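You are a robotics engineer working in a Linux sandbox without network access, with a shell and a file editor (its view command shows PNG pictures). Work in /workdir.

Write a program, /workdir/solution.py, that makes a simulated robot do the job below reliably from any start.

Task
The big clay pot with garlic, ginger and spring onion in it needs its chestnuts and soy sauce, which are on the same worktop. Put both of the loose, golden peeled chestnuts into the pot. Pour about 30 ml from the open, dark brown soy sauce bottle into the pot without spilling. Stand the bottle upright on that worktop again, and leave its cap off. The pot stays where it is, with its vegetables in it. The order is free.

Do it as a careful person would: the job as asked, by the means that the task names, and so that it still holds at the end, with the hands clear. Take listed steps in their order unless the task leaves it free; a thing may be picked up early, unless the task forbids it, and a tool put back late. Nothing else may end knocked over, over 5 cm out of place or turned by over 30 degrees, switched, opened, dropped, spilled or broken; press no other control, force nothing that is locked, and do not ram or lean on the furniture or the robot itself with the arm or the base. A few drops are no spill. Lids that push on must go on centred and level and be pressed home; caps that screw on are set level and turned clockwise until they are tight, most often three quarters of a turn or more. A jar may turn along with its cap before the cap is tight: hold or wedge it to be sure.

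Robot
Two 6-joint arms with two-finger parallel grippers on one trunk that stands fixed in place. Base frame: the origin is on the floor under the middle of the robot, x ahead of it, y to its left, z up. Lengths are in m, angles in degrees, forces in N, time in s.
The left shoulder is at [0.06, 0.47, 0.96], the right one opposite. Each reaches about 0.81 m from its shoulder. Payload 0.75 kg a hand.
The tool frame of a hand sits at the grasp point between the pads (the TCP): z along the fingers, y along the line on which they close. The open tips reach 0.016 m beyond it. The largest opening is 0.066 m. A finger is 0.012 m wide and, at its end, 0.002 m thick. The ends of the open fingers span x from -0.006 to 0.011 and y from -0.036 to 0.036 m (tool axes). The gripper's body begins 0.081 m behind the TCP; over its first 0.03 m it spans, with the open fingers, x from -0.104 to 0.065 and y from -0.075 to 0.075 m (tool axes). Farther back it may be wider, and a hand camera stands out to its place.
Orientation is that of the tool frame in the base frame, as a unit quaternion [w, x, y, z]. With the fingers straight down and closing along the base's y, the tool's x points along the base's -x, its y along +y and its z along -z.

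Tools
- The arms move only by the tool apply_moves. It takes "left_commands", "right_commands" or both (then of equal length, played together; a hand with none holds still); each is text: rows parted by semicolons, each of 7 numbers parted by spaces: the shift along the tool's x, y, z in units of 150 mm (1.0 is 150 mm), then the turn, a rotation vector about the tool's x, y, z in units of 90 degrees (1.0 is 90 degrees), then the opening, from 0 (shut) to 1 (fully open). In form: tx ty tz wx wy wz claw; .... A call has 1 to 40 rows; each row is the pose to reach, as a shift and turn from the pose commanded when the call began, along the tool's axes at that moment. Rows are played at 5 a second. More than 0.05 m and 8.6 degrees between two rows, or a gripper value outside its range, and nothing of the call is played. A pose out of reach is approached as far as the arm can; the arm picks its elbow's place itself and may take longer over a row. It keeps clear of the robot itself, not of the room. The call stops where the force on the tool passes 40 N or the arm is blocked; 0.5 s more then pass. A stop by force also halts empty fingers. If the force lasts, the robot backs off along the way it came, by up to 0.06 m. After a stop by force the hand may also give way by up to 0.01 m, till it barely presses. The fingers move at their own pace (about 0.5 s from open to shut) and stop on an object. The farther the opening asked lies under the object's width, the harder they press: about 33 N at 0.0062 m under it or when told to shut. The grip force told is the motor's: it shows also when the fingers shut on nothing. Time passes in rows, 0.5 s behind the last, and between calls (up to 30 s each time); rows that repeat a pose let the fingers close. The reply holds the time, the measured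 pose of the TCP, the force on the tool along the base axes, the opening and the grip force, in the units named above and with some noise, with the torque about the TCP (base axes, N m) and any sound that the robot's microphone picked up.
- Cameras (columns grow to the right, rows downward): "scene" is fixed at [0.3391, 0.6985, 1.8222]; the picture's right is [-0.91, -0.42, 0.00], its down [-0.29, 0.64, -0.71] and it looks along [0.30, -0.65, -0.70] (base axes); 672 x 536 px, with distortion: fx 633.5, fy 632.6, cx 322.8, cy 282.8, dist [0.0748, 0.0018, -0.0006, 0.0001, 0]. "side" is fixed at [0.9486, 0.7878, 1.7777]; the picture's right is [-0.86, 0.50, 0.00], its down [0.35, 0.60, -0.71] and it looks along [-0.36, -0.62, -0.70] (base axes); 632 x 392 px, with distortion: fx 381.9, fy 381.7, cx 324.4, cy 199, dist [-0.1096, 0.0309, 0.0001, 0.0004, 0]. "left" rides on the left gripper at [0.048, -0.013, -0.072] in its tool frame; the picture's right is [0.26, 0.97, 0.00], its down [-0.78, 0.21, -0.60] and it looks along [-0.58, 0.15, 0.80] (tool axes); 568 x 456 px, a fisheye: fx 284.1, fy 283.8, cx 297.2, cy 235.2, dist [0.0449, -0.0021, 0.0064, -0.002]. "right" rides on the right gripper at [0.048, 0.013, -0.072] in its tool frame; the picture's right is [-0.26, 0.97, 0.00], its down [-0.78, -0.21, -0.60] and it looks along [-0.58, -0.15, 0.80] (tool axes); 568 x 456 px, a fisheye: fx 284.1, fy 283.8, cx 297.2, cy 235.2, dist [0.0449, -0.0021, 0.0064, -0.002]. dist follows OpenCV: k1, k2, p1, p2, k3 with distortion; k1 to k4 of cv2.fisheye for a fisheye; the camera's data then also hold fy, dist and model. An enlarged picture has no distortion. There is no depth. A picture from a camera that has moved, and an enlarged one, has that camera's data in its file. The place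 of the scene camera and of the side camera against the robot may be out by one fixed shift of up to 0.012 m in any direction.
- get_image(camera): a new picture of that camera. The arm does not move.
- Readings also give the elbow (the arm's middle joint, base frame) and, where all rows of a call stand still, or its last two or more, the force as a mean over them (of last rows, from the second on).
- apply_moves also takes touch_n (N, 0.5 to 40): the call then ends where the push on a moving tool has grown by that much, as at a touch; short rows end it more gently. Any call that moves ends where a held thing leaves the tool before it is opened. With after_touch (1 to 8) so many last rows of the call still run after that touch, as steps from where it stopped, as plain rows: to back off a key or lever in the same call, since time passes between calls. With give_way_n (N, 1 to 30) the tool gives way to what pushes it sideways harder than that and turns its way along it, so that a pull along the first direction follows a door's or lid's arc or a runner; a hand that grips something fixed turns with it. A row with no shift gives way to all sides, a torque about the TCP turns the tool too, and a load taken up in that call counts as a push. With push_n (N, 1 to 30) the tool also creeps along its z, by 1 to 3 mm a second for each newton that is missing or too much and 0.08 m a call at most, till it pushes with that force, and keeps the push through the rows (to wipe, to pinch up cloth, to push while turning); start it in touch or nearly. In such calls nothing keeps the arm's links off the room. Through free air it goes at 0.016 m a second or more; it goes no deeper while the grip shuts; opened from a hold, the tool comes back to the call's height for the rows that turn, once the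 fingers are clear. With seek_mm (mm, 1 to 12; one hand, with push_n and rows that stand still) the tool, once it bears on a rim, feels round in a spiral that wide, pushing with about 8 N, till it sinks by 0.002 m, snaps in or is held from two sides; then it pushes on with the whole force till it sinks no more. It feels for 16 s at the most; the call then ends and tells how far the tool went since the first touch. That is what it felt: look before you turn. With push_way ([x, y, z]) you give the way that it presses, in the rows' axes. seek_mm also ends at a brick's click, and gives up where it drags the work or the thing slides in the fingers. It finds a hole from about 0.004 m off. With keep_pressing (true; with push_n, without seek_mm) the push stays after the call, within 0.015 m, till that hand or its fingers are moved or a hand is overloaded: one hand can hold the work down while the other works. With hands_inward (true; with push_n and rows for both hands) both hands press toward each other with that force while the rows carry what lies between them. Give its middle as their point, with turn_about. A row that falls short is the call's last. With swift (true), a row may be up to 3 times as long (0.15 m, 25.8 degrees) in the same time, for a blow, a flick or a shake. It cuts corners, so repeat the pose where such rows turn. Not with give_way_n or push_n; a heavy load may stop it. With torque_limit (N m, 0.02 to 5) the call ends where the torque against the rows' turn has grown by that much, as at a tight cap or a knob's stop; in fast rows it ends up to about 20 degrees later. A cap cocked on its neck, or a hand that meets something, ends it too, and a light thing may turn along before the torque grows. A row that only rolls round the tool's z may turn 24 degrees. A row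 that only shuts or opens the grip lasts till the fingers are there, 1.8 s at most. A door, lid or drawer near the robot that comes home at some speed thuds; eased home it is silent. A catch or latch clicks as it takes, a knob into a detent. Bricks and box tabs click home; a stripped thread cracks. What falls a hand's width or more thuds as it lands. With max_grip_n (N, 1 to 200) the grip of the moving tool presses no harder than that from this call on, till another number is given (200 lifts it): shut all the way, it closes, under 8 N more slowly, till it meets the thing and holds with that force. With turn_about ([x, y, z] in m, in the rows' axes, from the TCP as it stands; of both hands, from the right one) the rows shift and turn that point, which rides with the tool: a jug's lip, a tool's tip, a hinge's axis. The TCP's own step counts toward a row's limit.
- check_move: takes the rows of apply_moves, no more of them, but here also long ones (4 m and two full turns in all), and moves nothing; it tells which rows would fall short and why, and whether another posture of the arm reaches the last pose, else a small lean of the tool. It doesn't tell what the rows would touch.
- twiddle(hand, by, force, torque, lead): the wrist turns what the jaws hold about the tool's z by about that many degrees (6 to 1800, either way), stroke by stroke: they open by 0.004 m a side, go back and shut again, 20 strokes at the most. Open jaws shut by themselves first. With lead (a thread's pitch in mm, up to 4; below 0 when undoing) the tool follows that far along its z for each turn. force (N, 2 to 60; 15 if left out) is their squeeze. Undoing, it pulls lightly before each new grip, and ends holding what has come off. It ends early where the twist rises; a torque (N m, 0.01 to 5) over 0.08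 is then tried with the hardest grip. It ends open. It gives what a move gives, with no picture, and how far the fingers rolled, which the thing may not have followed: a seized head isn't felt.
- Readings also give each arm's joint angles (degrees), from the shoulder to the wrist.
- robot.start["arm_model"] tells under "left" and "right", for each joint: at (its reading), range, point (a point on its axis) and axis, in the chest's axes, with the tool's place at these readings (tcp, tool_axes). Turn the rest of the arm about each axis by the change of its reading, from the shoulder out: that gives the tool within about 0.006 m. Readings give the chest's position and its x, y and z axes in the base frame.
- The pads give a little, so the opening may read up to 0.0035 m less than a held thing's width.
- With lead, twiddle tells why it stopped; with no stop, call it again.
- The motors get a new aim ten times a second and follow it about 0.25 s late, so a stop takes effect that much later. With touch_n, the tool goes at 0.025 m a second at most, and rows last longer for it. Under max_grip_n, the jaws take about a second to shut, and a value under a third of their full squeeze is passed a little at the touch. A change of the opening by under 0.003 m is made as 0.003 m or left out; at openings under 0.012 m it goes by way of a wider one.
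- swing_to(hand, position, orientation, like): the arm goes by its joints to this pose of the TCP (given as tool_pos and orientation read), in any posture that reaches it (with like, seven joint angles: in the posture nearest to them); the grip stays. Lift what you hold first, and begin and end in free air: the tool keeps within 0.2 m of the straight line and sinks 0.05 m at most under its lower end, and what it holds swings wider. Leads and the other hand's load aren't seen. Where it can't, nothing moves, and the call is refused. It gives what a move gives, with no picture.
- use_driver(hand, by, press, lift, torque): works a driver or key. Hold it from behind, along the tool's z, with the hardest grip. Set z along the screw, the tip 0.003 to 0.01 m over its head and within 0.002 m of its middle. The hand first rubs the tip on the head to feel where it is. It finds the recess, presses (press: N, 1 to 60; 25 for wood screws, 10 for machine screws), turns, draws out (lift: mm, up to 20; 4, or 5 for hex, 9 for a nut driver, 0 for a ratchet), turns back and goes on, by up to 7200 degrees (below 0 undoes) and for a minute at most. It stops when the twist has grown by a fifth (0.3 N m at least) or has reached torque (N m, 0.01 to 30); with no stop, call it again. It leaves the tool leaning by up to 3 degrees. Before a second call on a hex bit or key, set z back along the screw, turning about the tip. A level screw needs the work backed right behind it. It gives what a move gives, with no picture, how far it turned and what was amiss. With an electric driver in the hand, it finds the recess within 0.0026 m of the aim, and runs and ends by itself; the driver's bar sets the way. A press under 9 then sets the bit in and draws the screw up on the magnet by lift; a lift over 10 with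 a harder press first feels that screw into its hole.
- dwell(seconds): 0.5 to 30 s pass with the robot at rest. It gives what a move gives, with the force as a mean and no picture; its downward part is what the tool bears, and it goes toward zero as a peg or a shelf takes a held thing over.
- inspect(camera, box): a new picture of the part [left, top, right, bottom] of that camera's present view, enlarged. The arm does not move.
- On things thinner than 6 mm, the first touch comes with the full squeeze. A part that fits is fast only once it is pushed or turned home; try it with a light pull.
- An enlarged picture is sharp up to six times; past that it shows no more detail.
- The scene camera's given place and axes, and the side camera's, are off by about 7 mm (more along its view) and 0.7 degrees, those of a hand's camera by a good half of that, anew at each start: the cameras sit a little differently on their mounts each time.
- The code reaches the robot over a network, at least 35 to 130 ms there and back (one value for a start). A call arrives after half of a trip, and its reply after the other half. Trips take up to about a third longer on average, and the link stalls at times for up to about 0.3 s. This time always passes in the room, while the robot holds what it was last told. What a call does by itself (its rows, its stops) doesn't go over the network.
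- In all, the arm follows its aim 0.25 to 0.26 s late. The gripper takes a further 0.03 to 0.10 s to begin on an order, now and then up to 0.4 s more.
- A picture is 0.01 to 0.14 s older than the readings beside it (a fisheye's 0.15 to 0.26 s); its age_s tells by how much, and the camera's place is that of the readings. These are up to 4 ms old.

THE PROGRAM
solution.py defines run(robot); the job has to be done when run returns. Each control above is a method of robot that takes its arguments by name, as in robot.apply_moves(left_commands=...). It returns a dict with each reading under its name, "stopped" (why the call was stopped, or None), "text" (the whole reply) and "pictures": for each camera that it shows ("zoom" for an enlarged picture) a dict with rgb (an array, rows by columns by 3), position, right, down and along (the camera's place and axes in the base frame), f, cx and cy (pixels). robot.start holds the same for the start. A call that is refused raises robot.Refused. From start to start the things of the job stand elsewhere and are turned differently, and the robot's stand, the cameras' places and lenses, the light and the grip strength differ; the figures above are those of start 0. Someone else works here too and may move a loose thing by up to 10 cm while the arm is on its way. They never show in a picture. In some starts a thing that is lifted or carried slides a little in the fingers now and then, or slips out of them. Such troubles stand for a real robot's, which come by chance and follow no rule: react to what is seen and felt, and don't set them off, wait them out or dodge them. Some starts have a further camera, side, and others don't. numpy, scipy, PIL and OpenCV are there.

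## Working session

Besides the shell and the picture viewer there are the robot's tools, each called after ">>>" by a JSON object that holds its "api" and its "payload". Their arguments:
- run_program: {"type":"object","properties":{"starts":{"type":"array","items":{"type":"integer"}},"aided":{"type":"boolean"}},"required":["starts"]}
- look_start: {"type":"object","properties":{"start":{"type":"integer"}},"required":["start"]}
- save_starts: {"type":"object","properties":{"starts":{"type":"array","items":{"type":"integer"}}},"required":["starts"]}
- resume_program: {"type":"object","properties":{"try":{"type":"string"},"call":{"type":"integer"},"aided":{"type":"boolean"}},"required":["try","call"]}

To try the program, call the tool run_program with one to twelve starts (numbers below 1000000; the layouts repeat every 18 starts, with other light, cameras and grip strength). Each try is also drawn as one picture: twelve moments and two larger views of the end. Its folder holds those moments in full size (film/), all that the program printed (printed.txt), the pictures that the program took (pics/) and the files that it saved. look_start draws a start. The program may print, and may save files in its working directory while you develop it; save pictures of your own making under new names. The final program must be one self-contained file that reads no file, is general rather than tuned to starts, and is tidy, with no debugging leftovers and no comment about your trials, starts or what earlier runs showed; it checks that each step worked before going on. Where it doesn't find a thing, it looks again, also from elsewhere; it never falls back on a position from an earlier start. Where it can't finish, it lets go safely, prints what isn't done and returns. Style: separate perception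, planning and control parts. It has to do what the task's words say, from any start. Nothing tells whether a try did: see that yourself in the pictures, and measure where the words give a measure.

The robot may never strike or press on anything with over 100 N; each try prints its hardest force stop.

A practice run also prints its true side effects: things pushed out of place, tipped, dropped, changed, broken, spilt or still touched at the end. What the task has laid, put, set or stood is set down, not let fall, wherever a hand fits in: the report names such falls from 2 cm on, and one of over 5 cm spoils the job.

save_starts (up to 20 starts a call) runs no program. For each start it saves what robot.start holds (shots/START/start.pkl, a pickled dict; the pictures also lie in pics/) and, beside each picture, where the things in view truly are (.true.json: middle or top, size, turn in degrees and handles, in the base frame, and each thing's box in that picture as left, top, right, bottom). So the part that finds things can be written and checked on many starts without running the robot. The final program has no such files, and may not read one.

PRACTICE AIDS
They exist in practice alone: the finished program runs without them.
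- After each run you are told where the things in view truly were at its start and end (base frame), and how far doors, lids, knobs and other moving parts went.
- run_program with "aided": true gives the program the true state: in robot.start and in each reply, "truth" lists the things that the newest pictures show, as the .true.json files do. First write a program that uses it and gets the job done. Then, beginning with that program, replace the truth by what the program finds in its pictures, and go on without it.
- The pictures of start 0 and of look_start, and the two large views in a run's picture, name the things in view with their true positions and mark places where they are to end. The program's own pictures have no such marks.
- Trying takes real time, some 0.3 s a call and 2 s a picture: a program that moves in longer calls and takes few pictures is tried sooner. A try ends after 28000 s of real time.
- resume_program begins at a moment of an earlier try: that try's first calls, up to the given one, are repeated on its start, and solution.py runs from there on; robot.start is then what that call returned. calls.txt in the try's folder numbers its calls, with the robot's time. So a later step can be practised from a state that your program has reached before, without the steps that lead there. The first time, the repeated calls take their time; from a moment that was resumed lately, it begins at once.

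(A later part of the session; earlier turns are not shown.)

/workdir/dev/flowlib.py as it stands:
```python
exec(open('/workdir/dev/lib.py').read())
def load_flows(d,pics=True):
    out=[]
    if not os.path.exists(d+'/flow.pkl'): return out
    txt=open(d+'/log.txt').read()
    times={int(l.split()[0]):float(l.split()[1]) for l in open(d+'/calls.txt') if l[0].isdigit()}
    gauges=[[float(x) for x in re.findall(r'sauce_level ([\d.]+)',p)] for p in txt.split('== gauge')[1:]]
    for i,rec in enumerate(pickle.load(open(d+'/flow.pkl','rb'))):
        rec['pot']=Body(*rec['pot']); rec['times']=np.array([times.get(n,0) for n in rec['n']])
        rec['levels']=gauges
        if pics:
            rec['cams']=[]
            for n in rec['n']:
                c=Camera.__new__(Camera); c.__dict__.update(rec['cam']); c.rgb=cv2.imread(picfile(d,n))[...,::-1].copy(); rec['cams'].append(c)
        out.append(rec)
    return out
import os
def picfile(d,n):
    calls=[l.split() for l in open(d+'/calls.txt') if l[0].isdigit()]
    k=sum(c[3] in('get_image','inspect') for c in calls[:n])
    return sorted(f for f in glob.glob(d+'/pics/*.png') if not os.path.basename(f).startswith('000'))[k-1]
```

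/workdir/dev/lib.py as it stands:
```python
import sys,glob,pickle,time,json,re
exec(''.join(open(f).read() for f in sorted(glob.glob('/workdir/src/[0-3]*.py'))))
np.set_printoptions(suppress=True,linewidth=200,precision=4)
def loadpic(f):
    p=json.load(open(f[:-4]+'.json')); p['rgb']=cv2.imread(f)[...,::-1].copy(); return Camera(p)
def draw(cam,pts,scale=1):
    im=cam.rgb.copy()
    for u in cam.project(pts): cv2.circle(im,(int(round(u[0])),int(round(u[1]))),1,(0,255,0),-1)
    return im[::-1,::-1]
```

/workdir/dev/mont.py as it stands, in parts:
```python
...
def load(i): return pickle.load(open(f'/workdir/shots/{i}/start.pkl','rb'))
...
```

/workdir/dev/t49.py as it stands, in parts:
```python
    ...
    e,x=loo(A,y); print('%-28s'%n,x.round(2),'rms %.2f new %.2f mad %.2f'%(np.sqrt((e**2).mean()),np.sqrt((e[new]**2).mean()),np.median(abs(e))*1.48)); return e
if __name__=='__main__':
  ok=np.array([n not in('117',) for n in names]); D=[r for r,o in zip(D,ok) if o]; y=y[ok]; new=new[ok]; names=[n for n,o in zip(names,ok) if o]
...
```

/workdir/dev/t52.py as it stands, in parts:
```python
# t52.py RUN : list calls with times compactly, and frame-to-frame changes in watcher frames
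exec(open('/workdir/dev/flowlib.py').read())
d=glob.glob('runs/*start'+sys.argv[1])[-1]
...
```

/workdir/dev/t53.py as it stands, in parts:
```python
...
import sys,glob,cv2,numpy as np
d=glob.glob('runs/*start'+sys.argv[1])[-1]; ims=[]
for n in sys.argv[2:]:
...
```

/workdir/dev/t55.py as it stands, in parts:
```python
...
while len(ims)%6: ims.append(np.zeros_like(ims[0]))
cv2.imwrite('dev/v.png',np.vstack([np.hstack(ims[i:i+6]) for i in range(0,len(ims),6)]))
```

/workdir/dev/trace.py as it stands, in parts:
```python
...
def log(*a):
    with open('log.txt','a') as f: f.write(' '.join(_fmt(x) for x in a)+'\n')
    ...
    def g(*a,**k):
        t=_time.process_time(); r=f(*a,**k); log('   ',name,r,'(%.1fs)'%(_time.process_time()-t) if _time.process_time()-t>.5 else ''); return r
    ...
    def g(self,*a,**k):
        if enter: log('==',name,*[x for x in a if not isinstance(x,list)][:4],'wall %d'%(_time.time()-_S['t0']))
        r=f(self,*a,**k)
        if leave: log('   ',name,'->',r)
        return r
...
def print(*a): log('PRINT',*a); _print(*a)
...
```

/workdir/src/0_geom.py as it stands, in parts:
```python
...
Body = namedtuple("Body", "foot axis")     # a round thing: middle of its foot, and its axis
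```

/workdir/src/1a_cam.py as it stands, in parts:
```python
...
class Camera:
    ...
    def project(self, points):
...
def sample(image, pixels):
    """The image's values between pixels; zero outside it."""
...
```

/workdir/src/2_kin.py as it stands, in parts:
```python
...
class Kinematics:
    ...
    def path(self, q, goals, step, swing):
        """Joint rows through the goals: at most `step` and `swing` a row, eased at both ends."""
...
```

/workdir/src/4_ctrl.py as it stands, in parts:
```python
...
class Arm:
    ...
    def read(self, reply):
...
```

>>> {"api": "run_program", "payload": {"starts": [4000,4001,4002,4003,4005,4006,4007,4008,4018,4019,4020,4021], "aided": true}}

```text
start 4000: the program ran to its end; ended at 256 s after 257 calls; force stops 0; side effects: none; picture: runs/031_start4000/film.png
truly, at the start (base frame, m): peeled chestnut middle [0.575, 0.329, 0.921], turned 51.0 degrees; clay pot middle [0.62, 0.02, 0.965], turned 180.0 degrees; peeled chestnut middle [0.658, 0.301, 0.921], turned -107.0 degrees; soy sauce bottle middle [0.559, -0.244, 1.004], turned -115.0 degrees; sink unit worktop top [0.808, 0.033, 0.91], turned -90.0 degrees; rear left burner knob middle [0.413, -0.521, 0.866], turned to 0.0 degrees (shut 0.0, open 270.0); front left burner knob middle [0.413, -0.404, 0.866], turned to 0.0 degrees (shut 0.0, open 270.0); oven dial middle [0.413, -0.658, 0.866], turned to 0.0 degrees (shut 0.0, open 270.0); medium burner cap middle [0.598, -0.428, 0.918], turned -180.0 degrees
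truly, at the end (base frame, m): peeled chestnut middle [0.6, 0.064, 0.933], turned -14.0 degrees; clay pot middle [0.62, 0.02, 0.965], turned 180.0 degrees; peeled chestnut middle [0.616, -0.026, 0.932], turned -118.0 degrees; soy sauce bottle middle [0.561, -0.243, 1.004], turned -114.0 degrees; sink unit worktop top [0.808, 0.033, 0.91], turned -90.0 degrees; garlic clove middle [0.572, 0.084, 0.926], turned 55.0 degrees; spring onion piece middle [0.585, 0.083, 0.93], turned 50.0 degrees; ginger slice middle [0.604, 0.098, 0.929], turned 160.0 degrees; medium burner cap middle [0.598, -0.428, 0.918], turned -180.0 degrees; ginger slice middle [0.562, 0.016, 0.928], turned 67.0 degrees; spring onion piece middle [0.552, 0.008, 0.925], turned -79.0 degrees; spring onion piece middle [0.542, -0.004, 0.926], turned 99.0 degrees; spring onion piece middle [0.625, 0.072, 0.93], turned 83.0 degrees; left burner grate middle [0.703, -0.416, 0.926], turned 180.0 degrees; front left burner knob middle [0.413, -0.404, 0.866], turned to 0.0 degrees (shut 0.0, open 270.0); spring onion piece middle [0.628, 0.056, 0.927], turned -143.0 degrees
truly, parts that move: rear left burner knob turns from 0 (shut) to 270 (open) degrees: 0 at the start, 0 to 0 on the way, 0 at the end; front left burner knob turns from 0 (shut) to 270 (open) degrees: 0 at the start, 0 to 0 on the way, 0 at the end; oven dial turns from 0 (shut) to 270 (open) degrees: 0 at the start, 0 to 0 on the way, 0 at the end; kettle switch turns from 0 (shut) to 14 (open) degrees: 0 at the start, 0 to 0 on the way, 0 at the end
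layout 4 A
sauce: the bottle is not where the hand is going
about 34 ml of sauce poured
Done.

start 4001: the program ran to its end; ended at 239 s after 294 calls; force stops 0; side effects: none; picture: runs/031_start4001/film.png
truly, at the start (base frame, m): peeled chestnut middle [0.535, 0.253, 0.921], turned 109.0 degrees; clay pot middle [0.62, 0.02, 0.965], turned 180.0 degrees; peeled chestnut middle [0.553, 0.325, 0.921], turned 29.0 degrees; soy sauce bottle middle [0.683, -0.241, 1.004], turned -110.0 degrees; sink unit worktop top [0.808, 0.033, 0.91], turned -90.0 degrees; rear left burner knob middle [0.413, -0.521, 0.866], turned to 0.0 degrees (shut 0.0, open 270.0); front left burner knob middle [0.413, -0.404, 0.866], turned to 0.0 degrees (shut 0.0, open 270.0); oven dial middle [0.413, -0.658, 0.866], turned to 0.0 degrees (shut 0.0, open 270.0); medium burner cap middle [0.598, -0.428, 0.918], turned -180.0 degrees
truly, at the end (base frame, m): peeled chestnut middle [0.615, -0.01, 0.932], turned 57.0 degrees; clay pot middle [0.62, 0.02, 0.965], turned 180.0 degrees; peeled chestnut middle [0.649, 0.028, 0.939], turned -9.0 degrees; soy sauce bottle middle [0.686, -0.24, 1.004], turned -110.0 degrees; sink unit worktop top [0.808, 0.033, 0.91], turned -90.0 degrees; spring onion piece middle [0.552, 0.065, 0.928], turned 67.0 degrees; garlic clove middle [0.571, 0.072, 0.928], turned 1.0 degrees; ginger slice middle [0.581, 0.056, 0.937], turned 138.0 degrees; ginger slice middle [0.595, 0.096, 0.928], turned 148.0 degrees; lid middle [0.75, -0.22, 0.918], turned -180.0 degrees; spring onion piece middle [0.599, 0.077, 0.93], turned -8.0 degrees; medium burner cap middle [0.598, -0.428, 0.918], turned -180.0 degrees; left burner grate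 middle [0.703, -0.416, 0.926], turned 180.0 degrees; spring onion piece middle [0.605, 0.069, 0.925], turned 9.0 degrees; spring onion piece middle [0.581, 0.032, 0.925], turned -122.0 degrees; spring onion piece middle [0.629, 0.05, 0.924], turned 46.0 degrees
truly, parts that move: rear left burner knob turns from 0 (shut) to 270 (open) degrees: 0 at the start, 0 to 0 on the way, 0 at the end; front left burner knob turns from 0 (shut) to 270 (open) degrees: 0 at the start, 0 to 0 on the way, 0 at the end; oven dial turns from 0 (shut) to 270 (open) degrees: 0 at the start, 0 to 0 on the way, 0 at the end; kettle switch turns from 0 (shut) to 14 (open) degrees: 0 at the start, 0 to 0 on the way, 0 at the end; kettle lid turns from 0 (shut) to 82 (open) degrees: -0 at the start, -0 to -0 on the way, -0 at the end
layout 5 SW
about 31 ml of sauce poured
Done.

start 4002: the program ran to its end; ended at 207 s after 298 calls; force stops 0; side effects: none; picture: runs/031_start4002/film.png
truly, at the start (base frame, m): peeled chestnut middle [0.542, 0.3, 0.921], turned -16.0 degrees; clay pot middle [0.62, 0.02, 0.965], turned 180.0 degrees; peeled chestnut middle [0.651, 0.276, 0.921], turned 65.0 degrees; soy sauce bottle middle [0.522, -0.208, 1.004], turned -3.0 degrees; sink unit worktop top [0.808, 0.033, 0.91], turned -90.0 degrees; rear left burner knob middle [0.413, -0.521, 0.866], turned to 0.0 degrees (shut 0.0, open 270.0); front left burner knob middle [0.413, -0.404, 0.866], turned to 0.0 degrees (shut 0.0, open 270.0); oven dial middle [0.413, -0.658, 0.866], turned to 0.0 degrees (shut 0.0, open 270.0); medium burner cap middle [0.598, -0.428, 0.918], turned -180.0 degrees; garlic clove middle [0.576, 0.076, 0.926], turned 111.0 degrees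; ginger slice middle [0.57, 0.051, 0.924], turned 180.0 degrees; spring onion piece middle [0.557, 0.017, 0.926], turned -113.0 degrees; ginger slice middle [0.607, 0.109, 0.935], turned 169.0 degrees; spring onion piece middle [0.568, 0.028, 0.927], turned -107.0 degrees; spring onion piece middle [0.607, 0.09, 0.931], turned 5.0 degrees; spring onion piece middle [0.585, 0.037, 0.928], turned 61.0 degrees
truly, at the end (base frame, m): peeled chestnut middle [0.657, 0.026, 0.937], turned -6.0 degrees; clay pot middle [0.62, 0.02, 0.965], turned -180.0 degrees; peeled chestnut middle [0.612, -0.015, 0.932], turned 46.0 degrees; soy sauce bottle middle [0.525, -0.208, 1.004], turned -3.0 degrees; sink unit worktop top [0.808, 0.033, 0.91], turned -90.0 degrees; spring onion piece middle [0.54, 0.048, 0.927], turned 71.0 degrees; ginger slice middle [0.559, 0.053, 0.927], turned 5.0 degrees; spring onion piece middle [0.592, 0.084, 0.932], turned -61.0 degrees; garlic clove middle [0.582, 0.072, 0.926], turned -68.0 degrees; spring onion piece middle [0.587, 0.08, 0.928], turned 117.0 degrees; ginger slice middle [0.61, 0.091, 0.927], turned 158.0 degrees; spring onion piece middle [0.573, 0.034, 0.928], turned -144.0 degrees; spring onion piece middle [0.622, 0.066, 0.925], turned 44.0 degrees; spring onion piece middle [0.627, 0.062, 0.927], turned 42.0 degrees; spring onion piece middle [0.572, -0.005, 0.925], turned 83.0 degrees; spring onion piece middle [0.615, 0.041, 0.924], turned 35.0 degrees
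truly, parts that move: rear left burner knob turns from 0 (shut) to 270 (open) degrees: 0 at the start, 0 to 0 on the way, 0 at the end; front left burner knob turns from 0 (shut) to 270 (open) degrees: 0 at the start, 0 to 0 on the way, 0 at the end; oven dial turns from 0 (shut) to 270 (open) degrees: 0 at the start, 0 to 0 on the way, 0 at the end; kettle switch turns from 0 (shut) to 14 (open) degrees: 0 at the start, 0 to 0 on the way, 0 at the end
layout 6 F
about 33 ml of sauce poured
Done.

start 4003: the program ran to its end; ended at 227 s after 255 calls; force stops 0; side effects: none; picture: runs/031_start4003/film.png
truly, at the start (base frame, m): peeled chestnut middle [0.6, 0.302, 0.921], turned 155.0 degrees; clay pot middle [0.62, 0.02, 0.965], turned 180.0 degrees; peeled chestnut middle [0.52, 0.289, 0.921], turned 154.0 degrees; soy sauce bottle middle [0.537, -0.219, 1.004], turned -74.0 degrees; sink unit worktop top [0.808, 0.033, 0.91], turned -90.0 degrees; rear left burner knob middle [0.413, -0.521, 0.866], turned to 0.0 degrees (shut 0.0, open 270.0); front left burner knob middle [0.413, -0.404, 0.866], turned to 0.0 degrees (shut 0.0, open 270.0); oven dial middle [0.413, -0.658, 0.866], turned to 0.0 degrees (shut 0.0, open 270.0); medium burner cap middle [0.598, -0.428, 0.918], turned -180.0 degrees; garlic clove middle [0.576, 0.076, 0.926], turned 111.0 degrees; ginger slice middle [0.57, 0.051, 0.924], turned 180.0 degrees; ginger slice middle [0.607, 0.109, 0.935], turned 169.0 degrees; spring onion piece middle [0.557, 0.017, 0.926], turned -113.0 degrees; spring onion piece middle [0.568, 0.028, 0.927], turned -107.0 degrees; spring onion piece middle [0.607, 0.09, 0.931], turned 5.0 degrees; spring onion piece middle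 [0.585, 0.037, 0.928], turned 61.0 degrees
truly, at the end (base frame, m): peeled chestnut middle [0.615, -0.022, 0.932], turned 172.0 degrees; clay pot middle [0.62, 0.02, 0.965], turned 180.0 degrees; peeled chestnut middle [0.64, 0.036, 0.932], turned 68.0 degrees; soy sauce bottle middle [0.541, -0.218, 1.004], turned -73.0 degrees; sink unit worktop top [0.808, 0.033, 0.91], turned -90.0 degrees; spring onion piece middle [0.555, 0.068, 0.929], turned -115.0 degrees; spring onion piece middle [0.583, 0.093, 0.93], turned 69.0 degrees; spring onion piece middle [0.56, 0.063, 0.926], turned -110.0 degrees; spring onion piece middle [0.579, 0.061, 0.934], turned 57.0 degrees; garlic clove middle [0.579, 0.057, 0.925], turned -10.0 degrees; ginger slice middle [0.604, 0.093, 0.927], turned 153.0 degrees; spring onion piece middle [0.61, 0.092, 0.932], turned -120.0 degrees; spring onion piece middle [0.619, 0.074, 0.925], turned 40.0 degrees; ginger slice middle [0.56, 0.0, 0.924], turned 105.0 degrees; spring onion piece middle [0.63, 0.071, 0.926], turned 34.0 degrees; spring onion piece middle [0.607, 0.029, 0.924], turned 40.0 degrees
truly, parts that move: rear left burner knob turns from 0 (shut) to 270 (open) degrees: 0 at the start, 0 to 0 on the way, 0 at the end; front left burner knob turns from 0 (shut) to 270 (open) degrees: 0 at the start, 0 to 0 on the way, 0 at the end; oven dial turns from 0 (shut) to 270 (open) degrees: 0 at the start, 0 to 0 on the way, 0 at the end
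layout 7 L
about 26 ml of sauce poured
Done.

start 4005: the program ran to its end; ended at 228 s after 266 calls; force stops 0; side effects: spring onion on the floor; picture: runs/031_start4005/film.png
truly, at the start (base frame, m): peeled chestnut middle [0.563, 0.282, 0.921], turned 140.0 degrees; clay pot middle [0.62, 0.02, 0.965], turned 180.0 degrees; peeled chestnut middle [0.636, 0.303, 0.921], turned -25.0 degrees; soy sauce bottle middle [0.627, -0.248, 1.004], turned 7.0 degrees; sink unit worktop top [0.808, 0.033, 0.91], turned -90.0 degrees; rear left burner knob middle [0.413, -0.521, 0.866], turned to 0.0 degrees (shut 0.0, open 270.0); front left burner knob middle [0.413, -0.404, 0.866], turned to 0.0 degrees (shut 0.0, open 270.0); oven dial middle [0.413, -0.658, 0.866], turned to 0.0 degrees (shut 0.0, open 270.0); medium burner cap middle [0.598, -0.428, 0.918], turned -180.0 degrees; spring onion piece middle [0.557, 0.017, 0.926], turned -113.0 degrees; ginger slice middle [0.57, 0.051, 0.924], turned 180.0 degrees; garlic clove middle [0.576, 0.076, 0.926], turned 111.0 degrees; spring onion piece middle [0.568, 0.028, 0.927], turned -107.0 degrees; spring onion piece middle [0.585, 0.037, 0.928], turned 61.0 degrees; ginger slice middle [0.607, 0.109, 0.935], turned 169.0 degrees; spring onion piece middle [0.607, 0.09, 0.931], turned 5.0 degrees
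truly, at the end (base frame, m): peeled chestnut middle [0.634, 0.028, 0.934], turned 116.0 degrees; clay pot middle [0.62, 0.02, 0.965], turned 180.0 degrees; peeled chestnut middle [0.617, -0.026, 0.933], turned -75.0 degrees; soy sauce bottle middle [0.63, -0.246, 1.004], turned 6.0 degrees; sink unit worktop top [0.808, 0.033, 0.91], turned -90.0 degrees; spring onion piece middle [0.58, 0.085, 0.927], turned 41.0 degrees; spring onion piece middle [0.591, 0.067, 0.934], turned -13.0 degrees; medium burner cap middle [0.598, -0.428, 0.918], turned -180.0 degrees; garlic clove middle [0.6, 0.083, 0.926], turned 11.0 degrees; left burner grate middle [0.703, -0.416, 0.926], turned 180.0 degrees; lid middle [0.75, -0.22, 0.918], turned -180.0 degrees; ginger slice middle [0.591, 0.047, 0.927], turned -24.0 degrees; spring onion piece middle [0.57, 0.014, 0.925], turned 154.0 degrees; spring onion piece middle [0.577, 0.029, 0.925], turned 152.0 degrees; spring onion piece middle [0.557, -0.007, 0.925], turned -140.0 degrees; ginger slice middle [0.614, 0.058, 0.923], turned 120.0 degrees
truly, parts that move: rear left burner knob turns from 0 (shut) to 270 (open) degrees: 0 at the start, 0 to 0 on the way, 0 at the end; front left burner knob turns from 0 (shut) to 270 (open) degrees: 0 at the start, 0 to 0 on the way, 0 at the end; oven dial turns from 0 (shut) to 270 (open) degrees: 0 at the start, 0 to 0 on the way, 0 at the end; kettle switch turns from 0 (shut) to 14 (open) degrees: 0 at the start, 0 to 0 on the way, 0 at the end
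layout 9 A
about 34 ml of sauce poured
Done.

start 4006: the program ran to its end; ended at 234 s after 347 calls; force stops 0; side effects: spring onion was pushed out of place; picture: runs/031_start4006/film.png
truly, at the start (base frame, m): peeled chestnut middle [0.601, 0.301, 0.921], turned -139.0 degrees; clay pot middle [0.62, 0.02, 0.965], turned 180.0 degrees; peeled chestnut middle [0.532, 0.288, 0.921], turned -31.0 degrees; soy sauce bottle middle [0.665, -0.223, 1.004], turned -154.0 degrees; sink unit worktop top [0.808, 0.033, 0.91], turned -90.0 degrees; rear left burner knob middle [0.413, -0.521, 0.866], turned to 0.0 degrees (shut 0.0, open 270.0); front left burner knob middle [0.413, -0.404, 0.866], turned to 0.0 degrees (shut 0.0, open 270.0); oven dial middle [0.413, -0.658, 0.866], turned to 0.0 degrees (shut 0.0, open 270.0); medium burner cap middle [0.598, -0.428, 0.918], turned -180.0 degrees; spring onion piece middle [0.557, 0.017, 0.926], turned -113.0 degrees; ginger slice middle [0.57, 0.051, 0.924], turned 180.0 degrees; garlic clove middle [0.576, 0.076, 0.926], turned 111.0 degrees; spring onion piece middle [0.568, 0.028, 0.927], turned -107.0 degrees; ginger slice middle [0.607, 0.109, 0.935], turned 169.0 degrees
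truly, at the end (base frame, m): peeled chestnut middle [0.619, -0.011, 0.932], turned -153.0 degrees; clay pot middle [0.62, 0.02, 0.965], turned 180.0 degrees; peeled chestnut middle [0.639, 0.031, 0.932], turned -58.0 degrees; soy sauce bottle middle [0.67, -0.222, 1.004], turned -144.0 degrees; sink unit worktop top [0.808, 0.033, 0.91], turned -90.0 degrees; garlic clove middle [0.56, 0.079, 0.928], turned -135.0 degrees; spring onion piece middle [0.537, 0.031, 0.927], turned -92.0 degrees; ginger slice middle [0.563, 0.045, 0.926], turned 114.0 degrees; ginger slice middle [0.602, 0.098, 0.929], turned 156.0 degrees; spring onion piece middle [0.597, 0.082, 0.931], turned 13.0 degrees; spring onion piece middle [0.595, 0.074, 0.928], turned 15.0 degrees; lid middle [0.75, -0.22, 0.918], turned -180.0 degrees; spring onion piece middle [0.562, 0.021, 0.929], turned -135.0 degrees; medium burner cap middle [0.598, -0.428, 0.918], turned -180.0 degrees; spring onion piece middle [0.598, 0.069, 0.924], turned -156.0 degrees; left burner grate middle [0.703, -0.416, 0.926], turned 180.0 degrees
truly, parts that move: rear left burner knob turns from 0 (shut) to 270 (open) degrees: 0 at the start, 0 to 0 on the way, 0 at the end; front left burner knob turns from 0 (shut) to 270 (open) degrees: 0 at the start, 0 to 0 on the way, 0 at the end; oven dial turns from 0 (shut) to 270 (open) degrees: 0 at the start, 0 to 0 on the way, 0 at the end; kettle switch turns from 0 (shut) to 14 (open) degrees: 0 at the start, 0 to 0 on the way, 0 at the end
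layout 10 SW
about 24 ml of sauce poured
Done.

start 4007: the program ran to its end; ended at 225 s after 226 calls; force stops 0; side effects: none; picture: runs/031_start4007/film.png
truly, at the start (base frame, m): peeled chestnut middle [0.537, 0.271, 0.921], turned -154.0 degrees; clay pot middle [0.62, 0.02, 0.965], turned 180.0 degrees; peeled chestnut middle [0.647, 0.272, 0.921], turned -11.0 degrees; soy sauce bottle middle [0.608, -0.247, 1.004], turned -15.0 degrees; sink unit worktop top [0.808, 0.033, 0.91], turned -90.0 degrees; rear left burner knob middle [0.413, -0.521, 0.866], turned to 0.0 degrees (shut 0.0, open 270.0); front left burner knob middle [0.413, -0.404, 0.866], turned to 0.0 degrees (shut 0.0, open 270.0); oven dial middle [0.413, -0.658, 0.866], turned to 0.0 degrees (shut 0.0, open 270.0); medium burner cap middle [0.598, -0.428, 0.918], turned -180.0 degrees; garlic clove middle [0.576, 0.076, 0.926], turned 111.0 degrees; ginger slice middle [0.57, 0.051, 0.924], turned 180.0 degrees; ginger slice middle [0.607, 0.109, 0.935], turned 169.0 degrees; spring onion piece middle [0.557, 0.017, 0.926], turned -113.0 degrees; spring onion piece middle [0.568, 0.028, 0.927], turned -107.0 degrees; spring onion piece middle [0.607, 0.09, 0.931], turned 5.0 degrees; spring onion piece middle [0.585, 0.037, 0.928], turned 61.0 degrees
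truly, at the end (base frame, m): peeled chestnut middle [0.649, 0.053, 0.935], turned -177.0 degrees; clay pot middle [0.62, 0.02, 0.965], turned -180.0 degrees; peeled chestnut middle [0.62, -0.029, 0.932], turned 60.0 degrees; soy sauce bottle middle [0.611, -0.248, 1.004], turned -18.0 degrees; sink unit worktop top [0.808, 0.033, 0.91], turned -90.0 degrees; spring onion piece middle [0.593, 0.096, 0.931], turned 39.0 degrees; garlic clove middle [0.566, 0.059, 0.925], turned 154.0 degrees; medium burner cap middle [0.598, -0.428, 0.918], turned -180.0 degrees; spring onion piece middle [0.545, 0.023, 0.926], turned -91.0 degrees; spring onion piece middle [0.602, 0.07, 0.934], turned 73.0 degrees; ginger slice middle [0.568, 0.033, 0.928], turned -84.0 degrees; ginger slice middle [0.612, 0.094, 0.927], turned 151.0 degrees; spring onion piece middle [0.605, 0.067, 0.928], turned 178.0 degrees; spring onion piece middle [0.588, 0.037, 0.931], turned 108.0 degrees; left burner grate middle [0.703, -0.416, 0.926], turned 180.0 degrees; lid middle [0.75, -0.22, 0.918], turned -180.0 degrees
truly, parts that move: rear left burner knob turns from 0 (shut) to 270 (open) degrees: 0 at the start, 0 to 0 on the way, 0 at the end; front left burner knob turns from 0 (shut) to 270 (open) degrees: 0 at the start, 0 to 0 on the way, 0 at the end; oven dial turns from 0 (shut) to 270 (open) degrees: 0 at the start, 0 to 0 on the way, 0 at the end; rear right burner knob turns from 0 (shut) to 270 (open) degrees: 0 at the start, 0 to 0 on the way, 0 at the end; kettle switch turns from 0 (shut) to 14 (open) degrees: 0 at the start, 0 to 0 on the way, 0 at the end
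layout 11 F
about 29 ml of sauce poured
Done.

start 4008: the program ran to its end; ended at 220 s after 311 calls; force stops 1, the hardest at 40 N; side effects: spring onion was pushed out of place; picture: runs/031_start4008/film.png
truly, at the start (base frame, m): peeled chestnut middle [0.571, 0.247, 0.921], turned 80.0 degrees; clay pot middle [0.62, 0.02, 0.965], turned 180.0 degrees; peeled chestnut middle [0.653, 0.323, 0.921], turned 151.0 degrees; soy sauce bottle middle [0.592, -0.208, 1.004], turned -93.0 degrees; sink unit worktop top [0.808, 0.033, 0.91], turned -90.0 degrees; rear left burner knob middle [0.413, -0.521, 0.866], turned to 0.0 degrees (shut 0.0, open 270.0); front left burner knob middle [0.413, -0.404, 0.866], turned to 0.0 degrees (shut 0.0, open 270.0); oven dial middle [0.413, -0.658, 0.866], turned to 0.0 degrees (shut 0.0, open 270.0); medium burner cap middle [0.598, -0.428, 0.918], turned -180.0 degrees
truly, at the end (base frame, m): peeled chestnut middle [0.639, 0.027, 0.936], turned 82.0 degrees; clay pot middle [0.62, 0.02, 0.965], turned -180.0 degrees; peeled chestnut middle [0.615, -0.015, 0.932], turned 125.0 degrees; soy sauce bottle middle [0.593, -0.209, 1.004], turned -97.0 degrees; sink unit worktop top [0.808, 0.033, 0.91], turned -90.0 degrees; garlic clove middle [0.573, 0.091, 0.928], turned -128.0 degrees; ginger slice middle [0.597, 0.088, 0.926], turned 147.0 degrees; spring onion piece middle [0.59, 0.06, 0.925], turned 6.0 degrees; ginger slice middle [0.555, 0.002, 0.927], turned 79.0 degrees; spring onion piece middle [0.596, 0.049, 0.923], turned 17.0 degrees; ginger slice middle [0.619, -0.05, 0.926], turned -138.0 degrees; spring onion piece middle [0.616, 0.075, 0.928], turned 4.0 degrees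; medium burner cap middle [0.598, -0.428, 0.918], turned -180.0 degrees; spring onion piece middle [0.566, 0.006, 0.924], turned -103.0 degrees; garlic clove middle [0.657, -0.054, 0.931], turned 163.0 degrees; spring onion piece middle [0.579, 0.001, 0.929], turned -115.0 degrees
truly, parts that move: rear left burner knob turns from 0 (shut) to 270 (open) degrees: 0 at the start, 0 to 0 on the way, 0 at the end; front left burner knob turns from 0 (shut) to 270 (open) degrees: 0 at the start, 0 to 0 on the way, 0 at the end; oven dial turns from 0 (shut) to 270 (open) degrees: 0 at the start, 0 to 0 on the way, 0 at the end; kettle switch turns from 0 (shut) to 14 (open) degrees: 0 at the start, 0 to 0 on the way, 0 at the end
layout 12 L
about 26 ml of sauce poured
Done.

start 4018: the program ran to its end; ended at 250 s after 287 calls; force stops 0; side effects: none; picture: runs/031_start4018/film.png
truly, at the start (base frame, m): peeled chestnut middle [0.575, 0.329, 0.921], turned 51.0 degrees; clay pot middle [0.62, 0.02, 0.965], turned 180.0 degrees; peeled chestnut middle [0.658, 0.301, 0.921], turned -107.0 degrees; soy sauce bottle middle [0.559, -0.244, 1.004], turned -115.0 degrees; sink unit worktop top [0.808, 0.033, 0.91], turned -90.0 degrees; rear left burner knob middle [0.413, -0.521, 0.866], turned to 0.0 degrees (shut 0.0, open 270.0); front left burner knob middle [0.413, -0.404, 0.866], turned to 0.0 degrees (shut 0.0, open 270.0); oven dial middle [0.413, -0.658, 0.866], turned to 0.0 degrees (shut 0.0, open 270.0); medium burner cap middle [0.598, -0.428, 0.918], turned -180.0 degrees; garlic clove middle [0.576, 0.076, 0.926], turned 111.0 degrees; ginger slice middle [0.57, 0.051, 0.924], turned 180.0 degrees; ginger slice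 middle [0.607, 0.109, 0.935], turned 169.0 degrees; spring onion piece middle [0.557, 0.017, 0.926], turned -113.0 degrees; spring onion piece middle [0.568, 0.028, 0.927], turned -107.0 degrees; spring onion piece middle [0.607, 0.09, 0.931], turned 5.0 degrees; spring onion piece middle [0.585, 0.037, 0.928], turned 61.0 degrees
truly, at the end (base frame, m): peeled chestnut middle [0.647, 0.048, 0.933], turned -12.0 degrees; clay pot middle [0.62, 0.02, 0.965], turned 180.0 degrees; peeled chestnut middle [0.621, -0.01, 0.932], turned -144.0 degrees; soy sauce bottle middle [0.561, -0.243, 1.004], turned -115.0 degrees; sink unit worktop top [0.808, 0.033, 0.91], turned -90.0 degrees; spring onion piece middle [0.582, 0.099, 0.931], turned 37.0 degrees; spring onion piece middle [0.579, 0.083, 0.93], turned 27.0 degrees; spring onion piece middle [0.576, 0.072, 0.929], turned 28.0 degrees; medium burner cap middle [0.598, -0.428, 0.918], turned -180.0 degrees; ginger slice middle [0.599, 0.089, 0.926], turned 135.0 degrees; garlic clove middle [0.58, 0.064, 0.925], turned 3.0 degrees; spring onion piece middle [0.565, 0.039, 0.925], turned -158.0 degrees; spring onion piece middle [0.593, 0.04, 0.932], turned 140.0 degrees; spring onion piece middle [0.541, -0.007, 0.926], turned 111.0 degrees; ginger slice middle [0.58, 0.022, 0.927], turned -148.0 degrees; spring onion piece middle [0.615, 0.057, 0.925], turned -109.0 degrees
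truly, parts that move: rear left burner knob turns from 0 (shut) to 270 (open) degrees: 0 at the start, 0 to 0 on the way, 0 at the end; front left burner knob turns from 0 (shut) to 270 (open) degrees: 0 at the start, 0 to 0 on the way, 0 at the end; oven dial turns from 0 (shut) to 270 (open) degrees: 0 at the start, 0 to 0 on the way, 0 at the end; kettle switch turns from 0 (shut) to 14 (open) degrees: 0 at the start, 0 to 0 on the way, 0 at the end
layout 4 A
sauce: the bottle is not where the hand is going
about 32 ml of sauce poured
Done.

start 4019: the program ran to its end; ended at 235 s after 273 calls; force stops 0; side effects: none; picture: runs/031_start4019/film.png
truly, at the start (base frame, m): peeled chestnut middle [0.535, 0.253, 0.921], turned 109.0 degrees; clay pot middle [0.62, 0.02, 0.965], turned 180.0 degrees; peeled chestnut middle [0.553, 0.325, 0.921], turned 29.0 degrees; soy sauce bottle middle [0.683, -0.241, 1.004], turned -110.0 degrees; sink unit worktop top [0.808, 0.033, 0.91], turned -90.0 degrees; rear left burner knob middle [0.413, -0.521, 0.866], turned to 0.0 degrees (shut 0.0, open 270.0); front left burner knob middle [0.413, -0.404, 0.866], turned to 0.0 degrees (shut 0.0, open 270.0); oven dial middle [0.413, -0.658, 0.866], turned to 0.0 degrees (shut 0.0, open 270.0); medium burner cap middle [0.598, -0.428, 0.918], turned -180.0 degrees
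truly, at the end (base frame, m): peeled chestnut middle [0.618, -0.022, 0.934], turned 83.0 degrees; clay pot middle [0.62, 0.02, 0.965], turned 180.0 degrees; peeled chestnut middle [0.652, 0.015, 0.939], turned 0.0 degrees; soy sauce bottle middle [0.685, -0.239, 1.004], turned -109.0 degrees; sink unit worktop top [0.808, 0.033, 0.91], turned -90.0 degrees; garlic clove middle [0.575, 0.069, 0.925], turned 12.0 degrees; ginger slice middle [0.56, 0.04, 0.929], turned -141.0 degrees; spring onion piece middle [0.583, 0.077, 0.928], turned 153.0 degrees; lid middle [0.75, -0.22, 0.918], turned -180.0 degrees; medium burner cap middle [0.598, -0.428, 0.918], turned -180.0 degrees; ginger slice middle [0.605, 0.097, 0.928], turned 161.0 degrees; left burner grate middle [0.703, -0.416, 0.926], turned 180.0 degrees; spring onion piece middle [0.569, 0.041, 0.925], turned -73.0 degrees; spring onion piece middle [0.607, 0.082, 0.929], turned -10.0 degrees; spring onion piece middle [0.586, 0.034, 0.928], turned 118.0 degrees; spring onion piece middle [0.563, 0.004, 0.925], turned -94.0 degrees
truly, parts that move: rear left burner knob turns from 0 (shut) to 270 (open) degrees: 0 at the start, 0 to 0 on the way, 0 at the end; front left burner knob turns from 0 (shut) to 270 (open) degrees: 0 at the start, 0 to 0 on the way, 0 at the end; oven dial turns from 0 (shut) to 270 (open) degrees: 0 at the start, 0 to 0 on the way, 0 at the end; kettle switch turns from 0 (shut) to 14 (open) degrees: 0 at the start, 0 to 0 on the way, 0 at the end; kettle lid turns from 0 (shut) to 82 (open) degrees: -0 at the start, -0 to -0 on the way, -0 at the end
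layout 5 SW
about 24 ml of sauce poured
Done.

start 4020: the program ran to its end; ended at 220 s after 247 calls; force stops 0; side effects: none; picture: runs/031_start4020/film.png
truly, at the start (base frame, m): peeled chestnut middle [0.542, 0.3, 0.921], turned -16.0 degrees; clay pot middle [0.62, 0.02, 0.965], turned 180.0 degrees; peeled chestnut middle [0.651, 0.276, 0.921], turned 65.0 degrees; soy sauce bottle middle [0.522, -0.208, 1.004], turned -3.0 degrees; sink unit worktop top [0.808, 0.033, 0.91], turned -90.0 degrees; rear left burner knob middle [0.413, -0.521, 0.866], turned to 0.0 degrees (shut 0.0, open 270.0); front left burner knob middle [0.413, -0.404, 0.866], turned to 0.0 degrees (shut 0.0, open 270.0); oven dial middle [0.413, -0.658, 0.866], turned to 0.0 degrees (shut 0.0, open 270.0); medium burner cap middle [0.598, -0.428, 0.918], turned -180.0 degrees
truly, at the end (base frame, m): peeled chestnut middle [0.665, 0.035, 0.94], turned -27.0 degrees; clay pot middle [0.62, 0.02, 0.965], turned 180.0 degrees; peeled chestnut middle [0.625, -0.015, 0.932], turned 48.0 degrees; soy sauce bottle middle [0.524, -0.207, 1.004], turned -3.0 degrees; sink unit worktop top [0.808, 0.033, 0.91], turned -90.0 degrees; spring onion piece middle [0.553, 0.042, 0.927], turned -115.0 degrees; garlic clove middle [0.579, 0.066, 0.929], turned 141.0 degrees; spring onion piece middle [0.599, 0.076, 0.925], turned 8.0 degrees; ginger slice middle [0.566, 0.023, 0.923], turned -27.0 degrees; ginger slice middle [0.611, 0.064, 0.929], turned -39.0 degrees; spring onion piece middle [0.604, 0.059, 0.924], turned 23.0 degrees; spring onion piece middle [0.63, 0.089, 0.928], turned -55.0 degrees; spring onion piece middle [0.6, 0.031, 0.928], turned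 8.0 degrees; spring onion piece middle [0.619, 0.05, 0.924], turned 11.0 degrees; spring onion piece middle [0.585, 0.01, 0.928], turned 25.0 degrees; ginger slice middle [0.562, -0.018, 0.929], turned -5.0 degrees
truly, parts that move: rear left burner knob turns from 0 (shut) to 270 (open) degrees: 0 at the start, 0 to 0 on the way, 0 at the end; front left burner knob turns from 0 (shut) to 270 (open) degrees: 0 at the start, 0 to 0 on the way, 0 at the end; oven dial turns from 0 (shut) to 270 (open) degrees: 0 at the start, 0 to 0 on the way, 0 at the end; kettle switch turns from 0 (shut) to 14 (open) degrees: 0 at the start, 0 to 0 on the way, 0 at the end
layout 6 F
about 38 ml of sauce poured
Done.

start 4021: the program ran to its end; ended at 315 s after 376 calls; force stops 0; side effects: none; picture: runs/031_start4021/film.png
truly, at the start (base frame, m): peeled chestnut middle [0.6, 0.302, 0.921], turned 155.0 degrees; clay pot middle [0.62, 0.02, 0.965], turned 180.0 degrees; peeled chestnut middle [0.52, 0.289, 0.921], turned 154.0 degrees; soy sauce bottle middle [0.537, -0.219, 1.004], turned -74.0 degrees; sink unit worktop top [0.808, 0.033, 0.91], turned -90.0 degrees; rear left burner knob middle [0.413, -0.521, 0.866], turned to 0.0 degrees (shut 0.0, open 270.0); front left burner knob middle [0.413, -0.404, 0.866], turned to 0.0 degrees (shut 0.0, open 270.0); oven dial middle [0.413, -0.658, 0.866], turned to 0.0 degrees (shut 0.0, open 270.0); medium burner cap middle [0.598, -0.428, 0.918], turned -180.0 degrees
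truly, at the end (base frame, m): peeled chestnut middle [0.623, -0.013, 0.932], turned 139.0 degrees; clay pot middle [0.62, 0.02, 0.965], turned 180.0 degrees; peeled chestnut middle [0.654, 0.051, 0.933], turned 110.0 degrees; soy sauce bottle middle [0.539, -0.217, 1.004], turned -73.0 degrees; sink unit worktop top [0.808, 0.033, 0.91], turned -90.0 degrees; spring onion piece middle [0.567, 0.081, 0.927], turned 41.0 degrees; spring onion piece middle [0.555, 0.052, 0.928], turned 22.0 degrees; garlic clove middle [0.575, 0.074, 0.927], turned 37.0 degrees; spring onion piece middle [0.585, 0.07, 0.932], turned 99.0 degrees; ginger slice middle [0.563, 0.026, 0.923], turned 170.0 degrees; ginger slice middle [0.609, 0.073, 0.923], turned 110.0 degrees; spring onion piece middle [0.58, 0.037, 0.924], turned 110.0 degrees; spring onion piece middle [0.614, 0.071, 0.928], turned 61.0 degrees; spring onion piece middle [0.577, 0.018, 0.927], turned -93.0 degrees; spring onion piece middle [0.621, 0.049, 0.926], turned 39.0 degrees; spring onion piece middle [0.612, 0.027, 0.924], turned 36.0 degrees
truly, parts that move: rear left burner knob turns from 0 (shut) to 270 (open) degrees: 0 at the start, 0 to 0 on the way, 0 at the end; front left burner knob turns from 0 (shut) to 270 (open) degrees: 0 at the start, 0 to 0 on the way, 0 at the end; oven dial turns from 0 (shut) to 270 (open) degrees: 0 at the start, 0 to 0 on the way, 0 at the end
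layout 7 L
chestnut: it is not where the hand is going
chestnut: it is gone from its place
chestnut: it is gone from its place
chestnut: it is not where the hand is going
chestnut: it is gone from its place
chestnut: it is gone from its place
chestnut: it is not where the hand is going
chestnut: it is not where the hand is going
about 28 ml of sauce poured
Done.
```

```bash
cd /workdir; cat > dev/t56.py <<'E'
# activity of the onions in hop5 experiments
exec(open('/workdir/dev/flowlib.py').read())
from scipy.optimize import linear_sum_assignment as lsa
def green(f,pot):
    cam=loadpic(f); g=np.mgrid[140:-140:280j,140:-140:280j].transpose(1,2,0)/1000
    im=sample(cv2.GaussianBlur(cam.rgb,(0,0),1),cam.project(pot.foot+np.dstack([g,np.full((280,280),0.018)]))).astype(np.float32)
    L=np.log(im+8); gr=L[...,1]-L[...,0]; inside=np.hypot(*g.transpose(2,0,1))<.125
    ref=np.median(gr[inside]); m=(gr>ref+.33)&(L[...,1]-L[...,2]>.3)&inside
    return cv2.morphologyEx(m.astype(np.uint8),cv2.MORPH_OPEN,np.ones((3,3),np.uint8)),im
res=[]
if __name__=='__main__':
 for d in sorted(sum([glob.glob('runs/'+a+'*') for a in sys.argv[1:]],[])):
  if not os.path.exists(d+'/hop5.pkl'): print(d,'none'); continue
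  r=pickle.load(open(d+'/hop5.pkl','rb')); pot=Body(*r['pot']); prev=None; act=[]; s=[]
  for i,row in enumerate(r['rows']):
    m,_=green(picfile(d,row['n']),pot)
    a=0 if prev is None else (m>cv2.dilate(prev,np.ones((7,7),np.uint8))).sum()/100; prev=m; act.append(a)
    z=max([c[2] for n,c in row['things']]+[0])
    s.append(('|' if i==r['back']-1 else '')+('%d'%round(a) if a>=.5 else '.')+('^' if z>.95 else '')+'T'*row['thud']+('(%d)'%row['V'] if i<r['back'] and i%4==1 else ''))
  print(d[5:].replace('start',''),r['v']['key'],'%.0f ml'%r.get('poured',0),'mouth',np.round(r['mouth']*1000).astype(int),'act %.0f'%sum(act[:-1]),'dur %.0f'%(r['rows'][r['back']-1]['t']-r['rows'][1]['t']),''.join(x if x=='.' else ' '+x+' ' for x in s).replace('  ',' '))
E
python3 dev/t56.py 031
```

```text
031_4000 A 34 ml mouth [-15 -42 202] act 16 dur 11 . 2(9) ... .(19) ... 1(31) |2 2 3 1 1 1 3 ........ 7 
031_4001 SW 31 ml mouth [-60 -82 203] act 19 dur 20 . .(10) 1 .. .(15) ... .(19) ... .(24) 1 2 1 1(28) . |1 2 . 2 1 ... 1 2 1 1 ... 2 
031_4002 F 33 ml mouth [-15 -40 203] act 4 dur 3 . .(11) .. |. ... 1 ... 1 .......
031_4003 L 26 ml mouth [-21 -49 202] act 5 dur 6 . .(10) ... .(22) |. .. 1 1^ 1 1 ........ 3 
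031_4005 A 34 ml mouth [-15 -40 199] act 10 dur 10 . .(9) ... .(20) ... .(30) |. 1 3 . 1 ... 2 1 1 .... 1 
031_4006 SW 24 ml mouth [-61 -79 197] act 8 dur 20 . .(9) ... .(15) ... 1(19) . 1 . .(22) . 2 . .(28) ... |.(30) .... 1 ..... 1 ... 2 
031_4007 F 29 ml mouth [-19 -43 196] act 9 dur 3 . .(11) 1 2 |3 3 ............. 3 
031_4008 L 26 ml mouth [-15 -42 201] act 13 dur 7 . .(10) . 1 . .(17) .. |. 1 3 1 .^ 1 . 2 . 1 . 0 . 2 . 4 
031_4018 A 32 ml mouth [-19 -44 201] act 15 dur 10 . .(8) ... .(17) ... .(28) |2 3 1 . 2 . 1 2 1 1 1 .....
031_4019 SW 24 ml mouth [-58 -80 202] act 8 dur 17 . .(14) ... 1(19) ... .(24) 1 1 . .(28) . 1 |. 2 ............. 6 
031_4020 F 38 ml mouth [-16 -44 206] act 11 dur 3 . .(13) . 1 |. 1 2 1 1 2 1 1 . 1 ......
031_4021 L 28 ml mouth [-27 -52 206] act 4 dur 4 . .(15) . 3 . |.(22) . 1 ............ 1 
```

```bash
cd /workdir && cat > dev/t57.py <<'E'
exec(open('/workdir/dev/t56.py').read().split("res=[]")[0])
ims=[]
for a in sys.argv[1:]:
    d=glob.glob('runs/*start'+a)[-1]; r=pickle.load(open(d+'/hop5.pkl','rb')); pot=Body(*r['pot'])
    for i in (0,r['back']-1,len(r['rows'])-6,len(r['rows'])-2,len(r['rows'])-1):
        m,im=green(picfile(d,r['rows'][i]['n']),pot); im=np.clip(im*(180/np.percentile(im,90)),0,255).astype(np.uint8)[...,::-1].copy()
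        cv2.putText(im,'%s t%.0f'%(a,r['rows'][i]['t']),(5,18),0,.6,(0,255,0),2); ims.append(im)
cv2.imwrite('dev/v.png',np.vstack([np.hstack(ims[i:i+5]) for i in range(0,len(ims),5)]))
E
python3 dev/t57.py 4000 4019 4007 4006 4008
```

```text
(no output)
```

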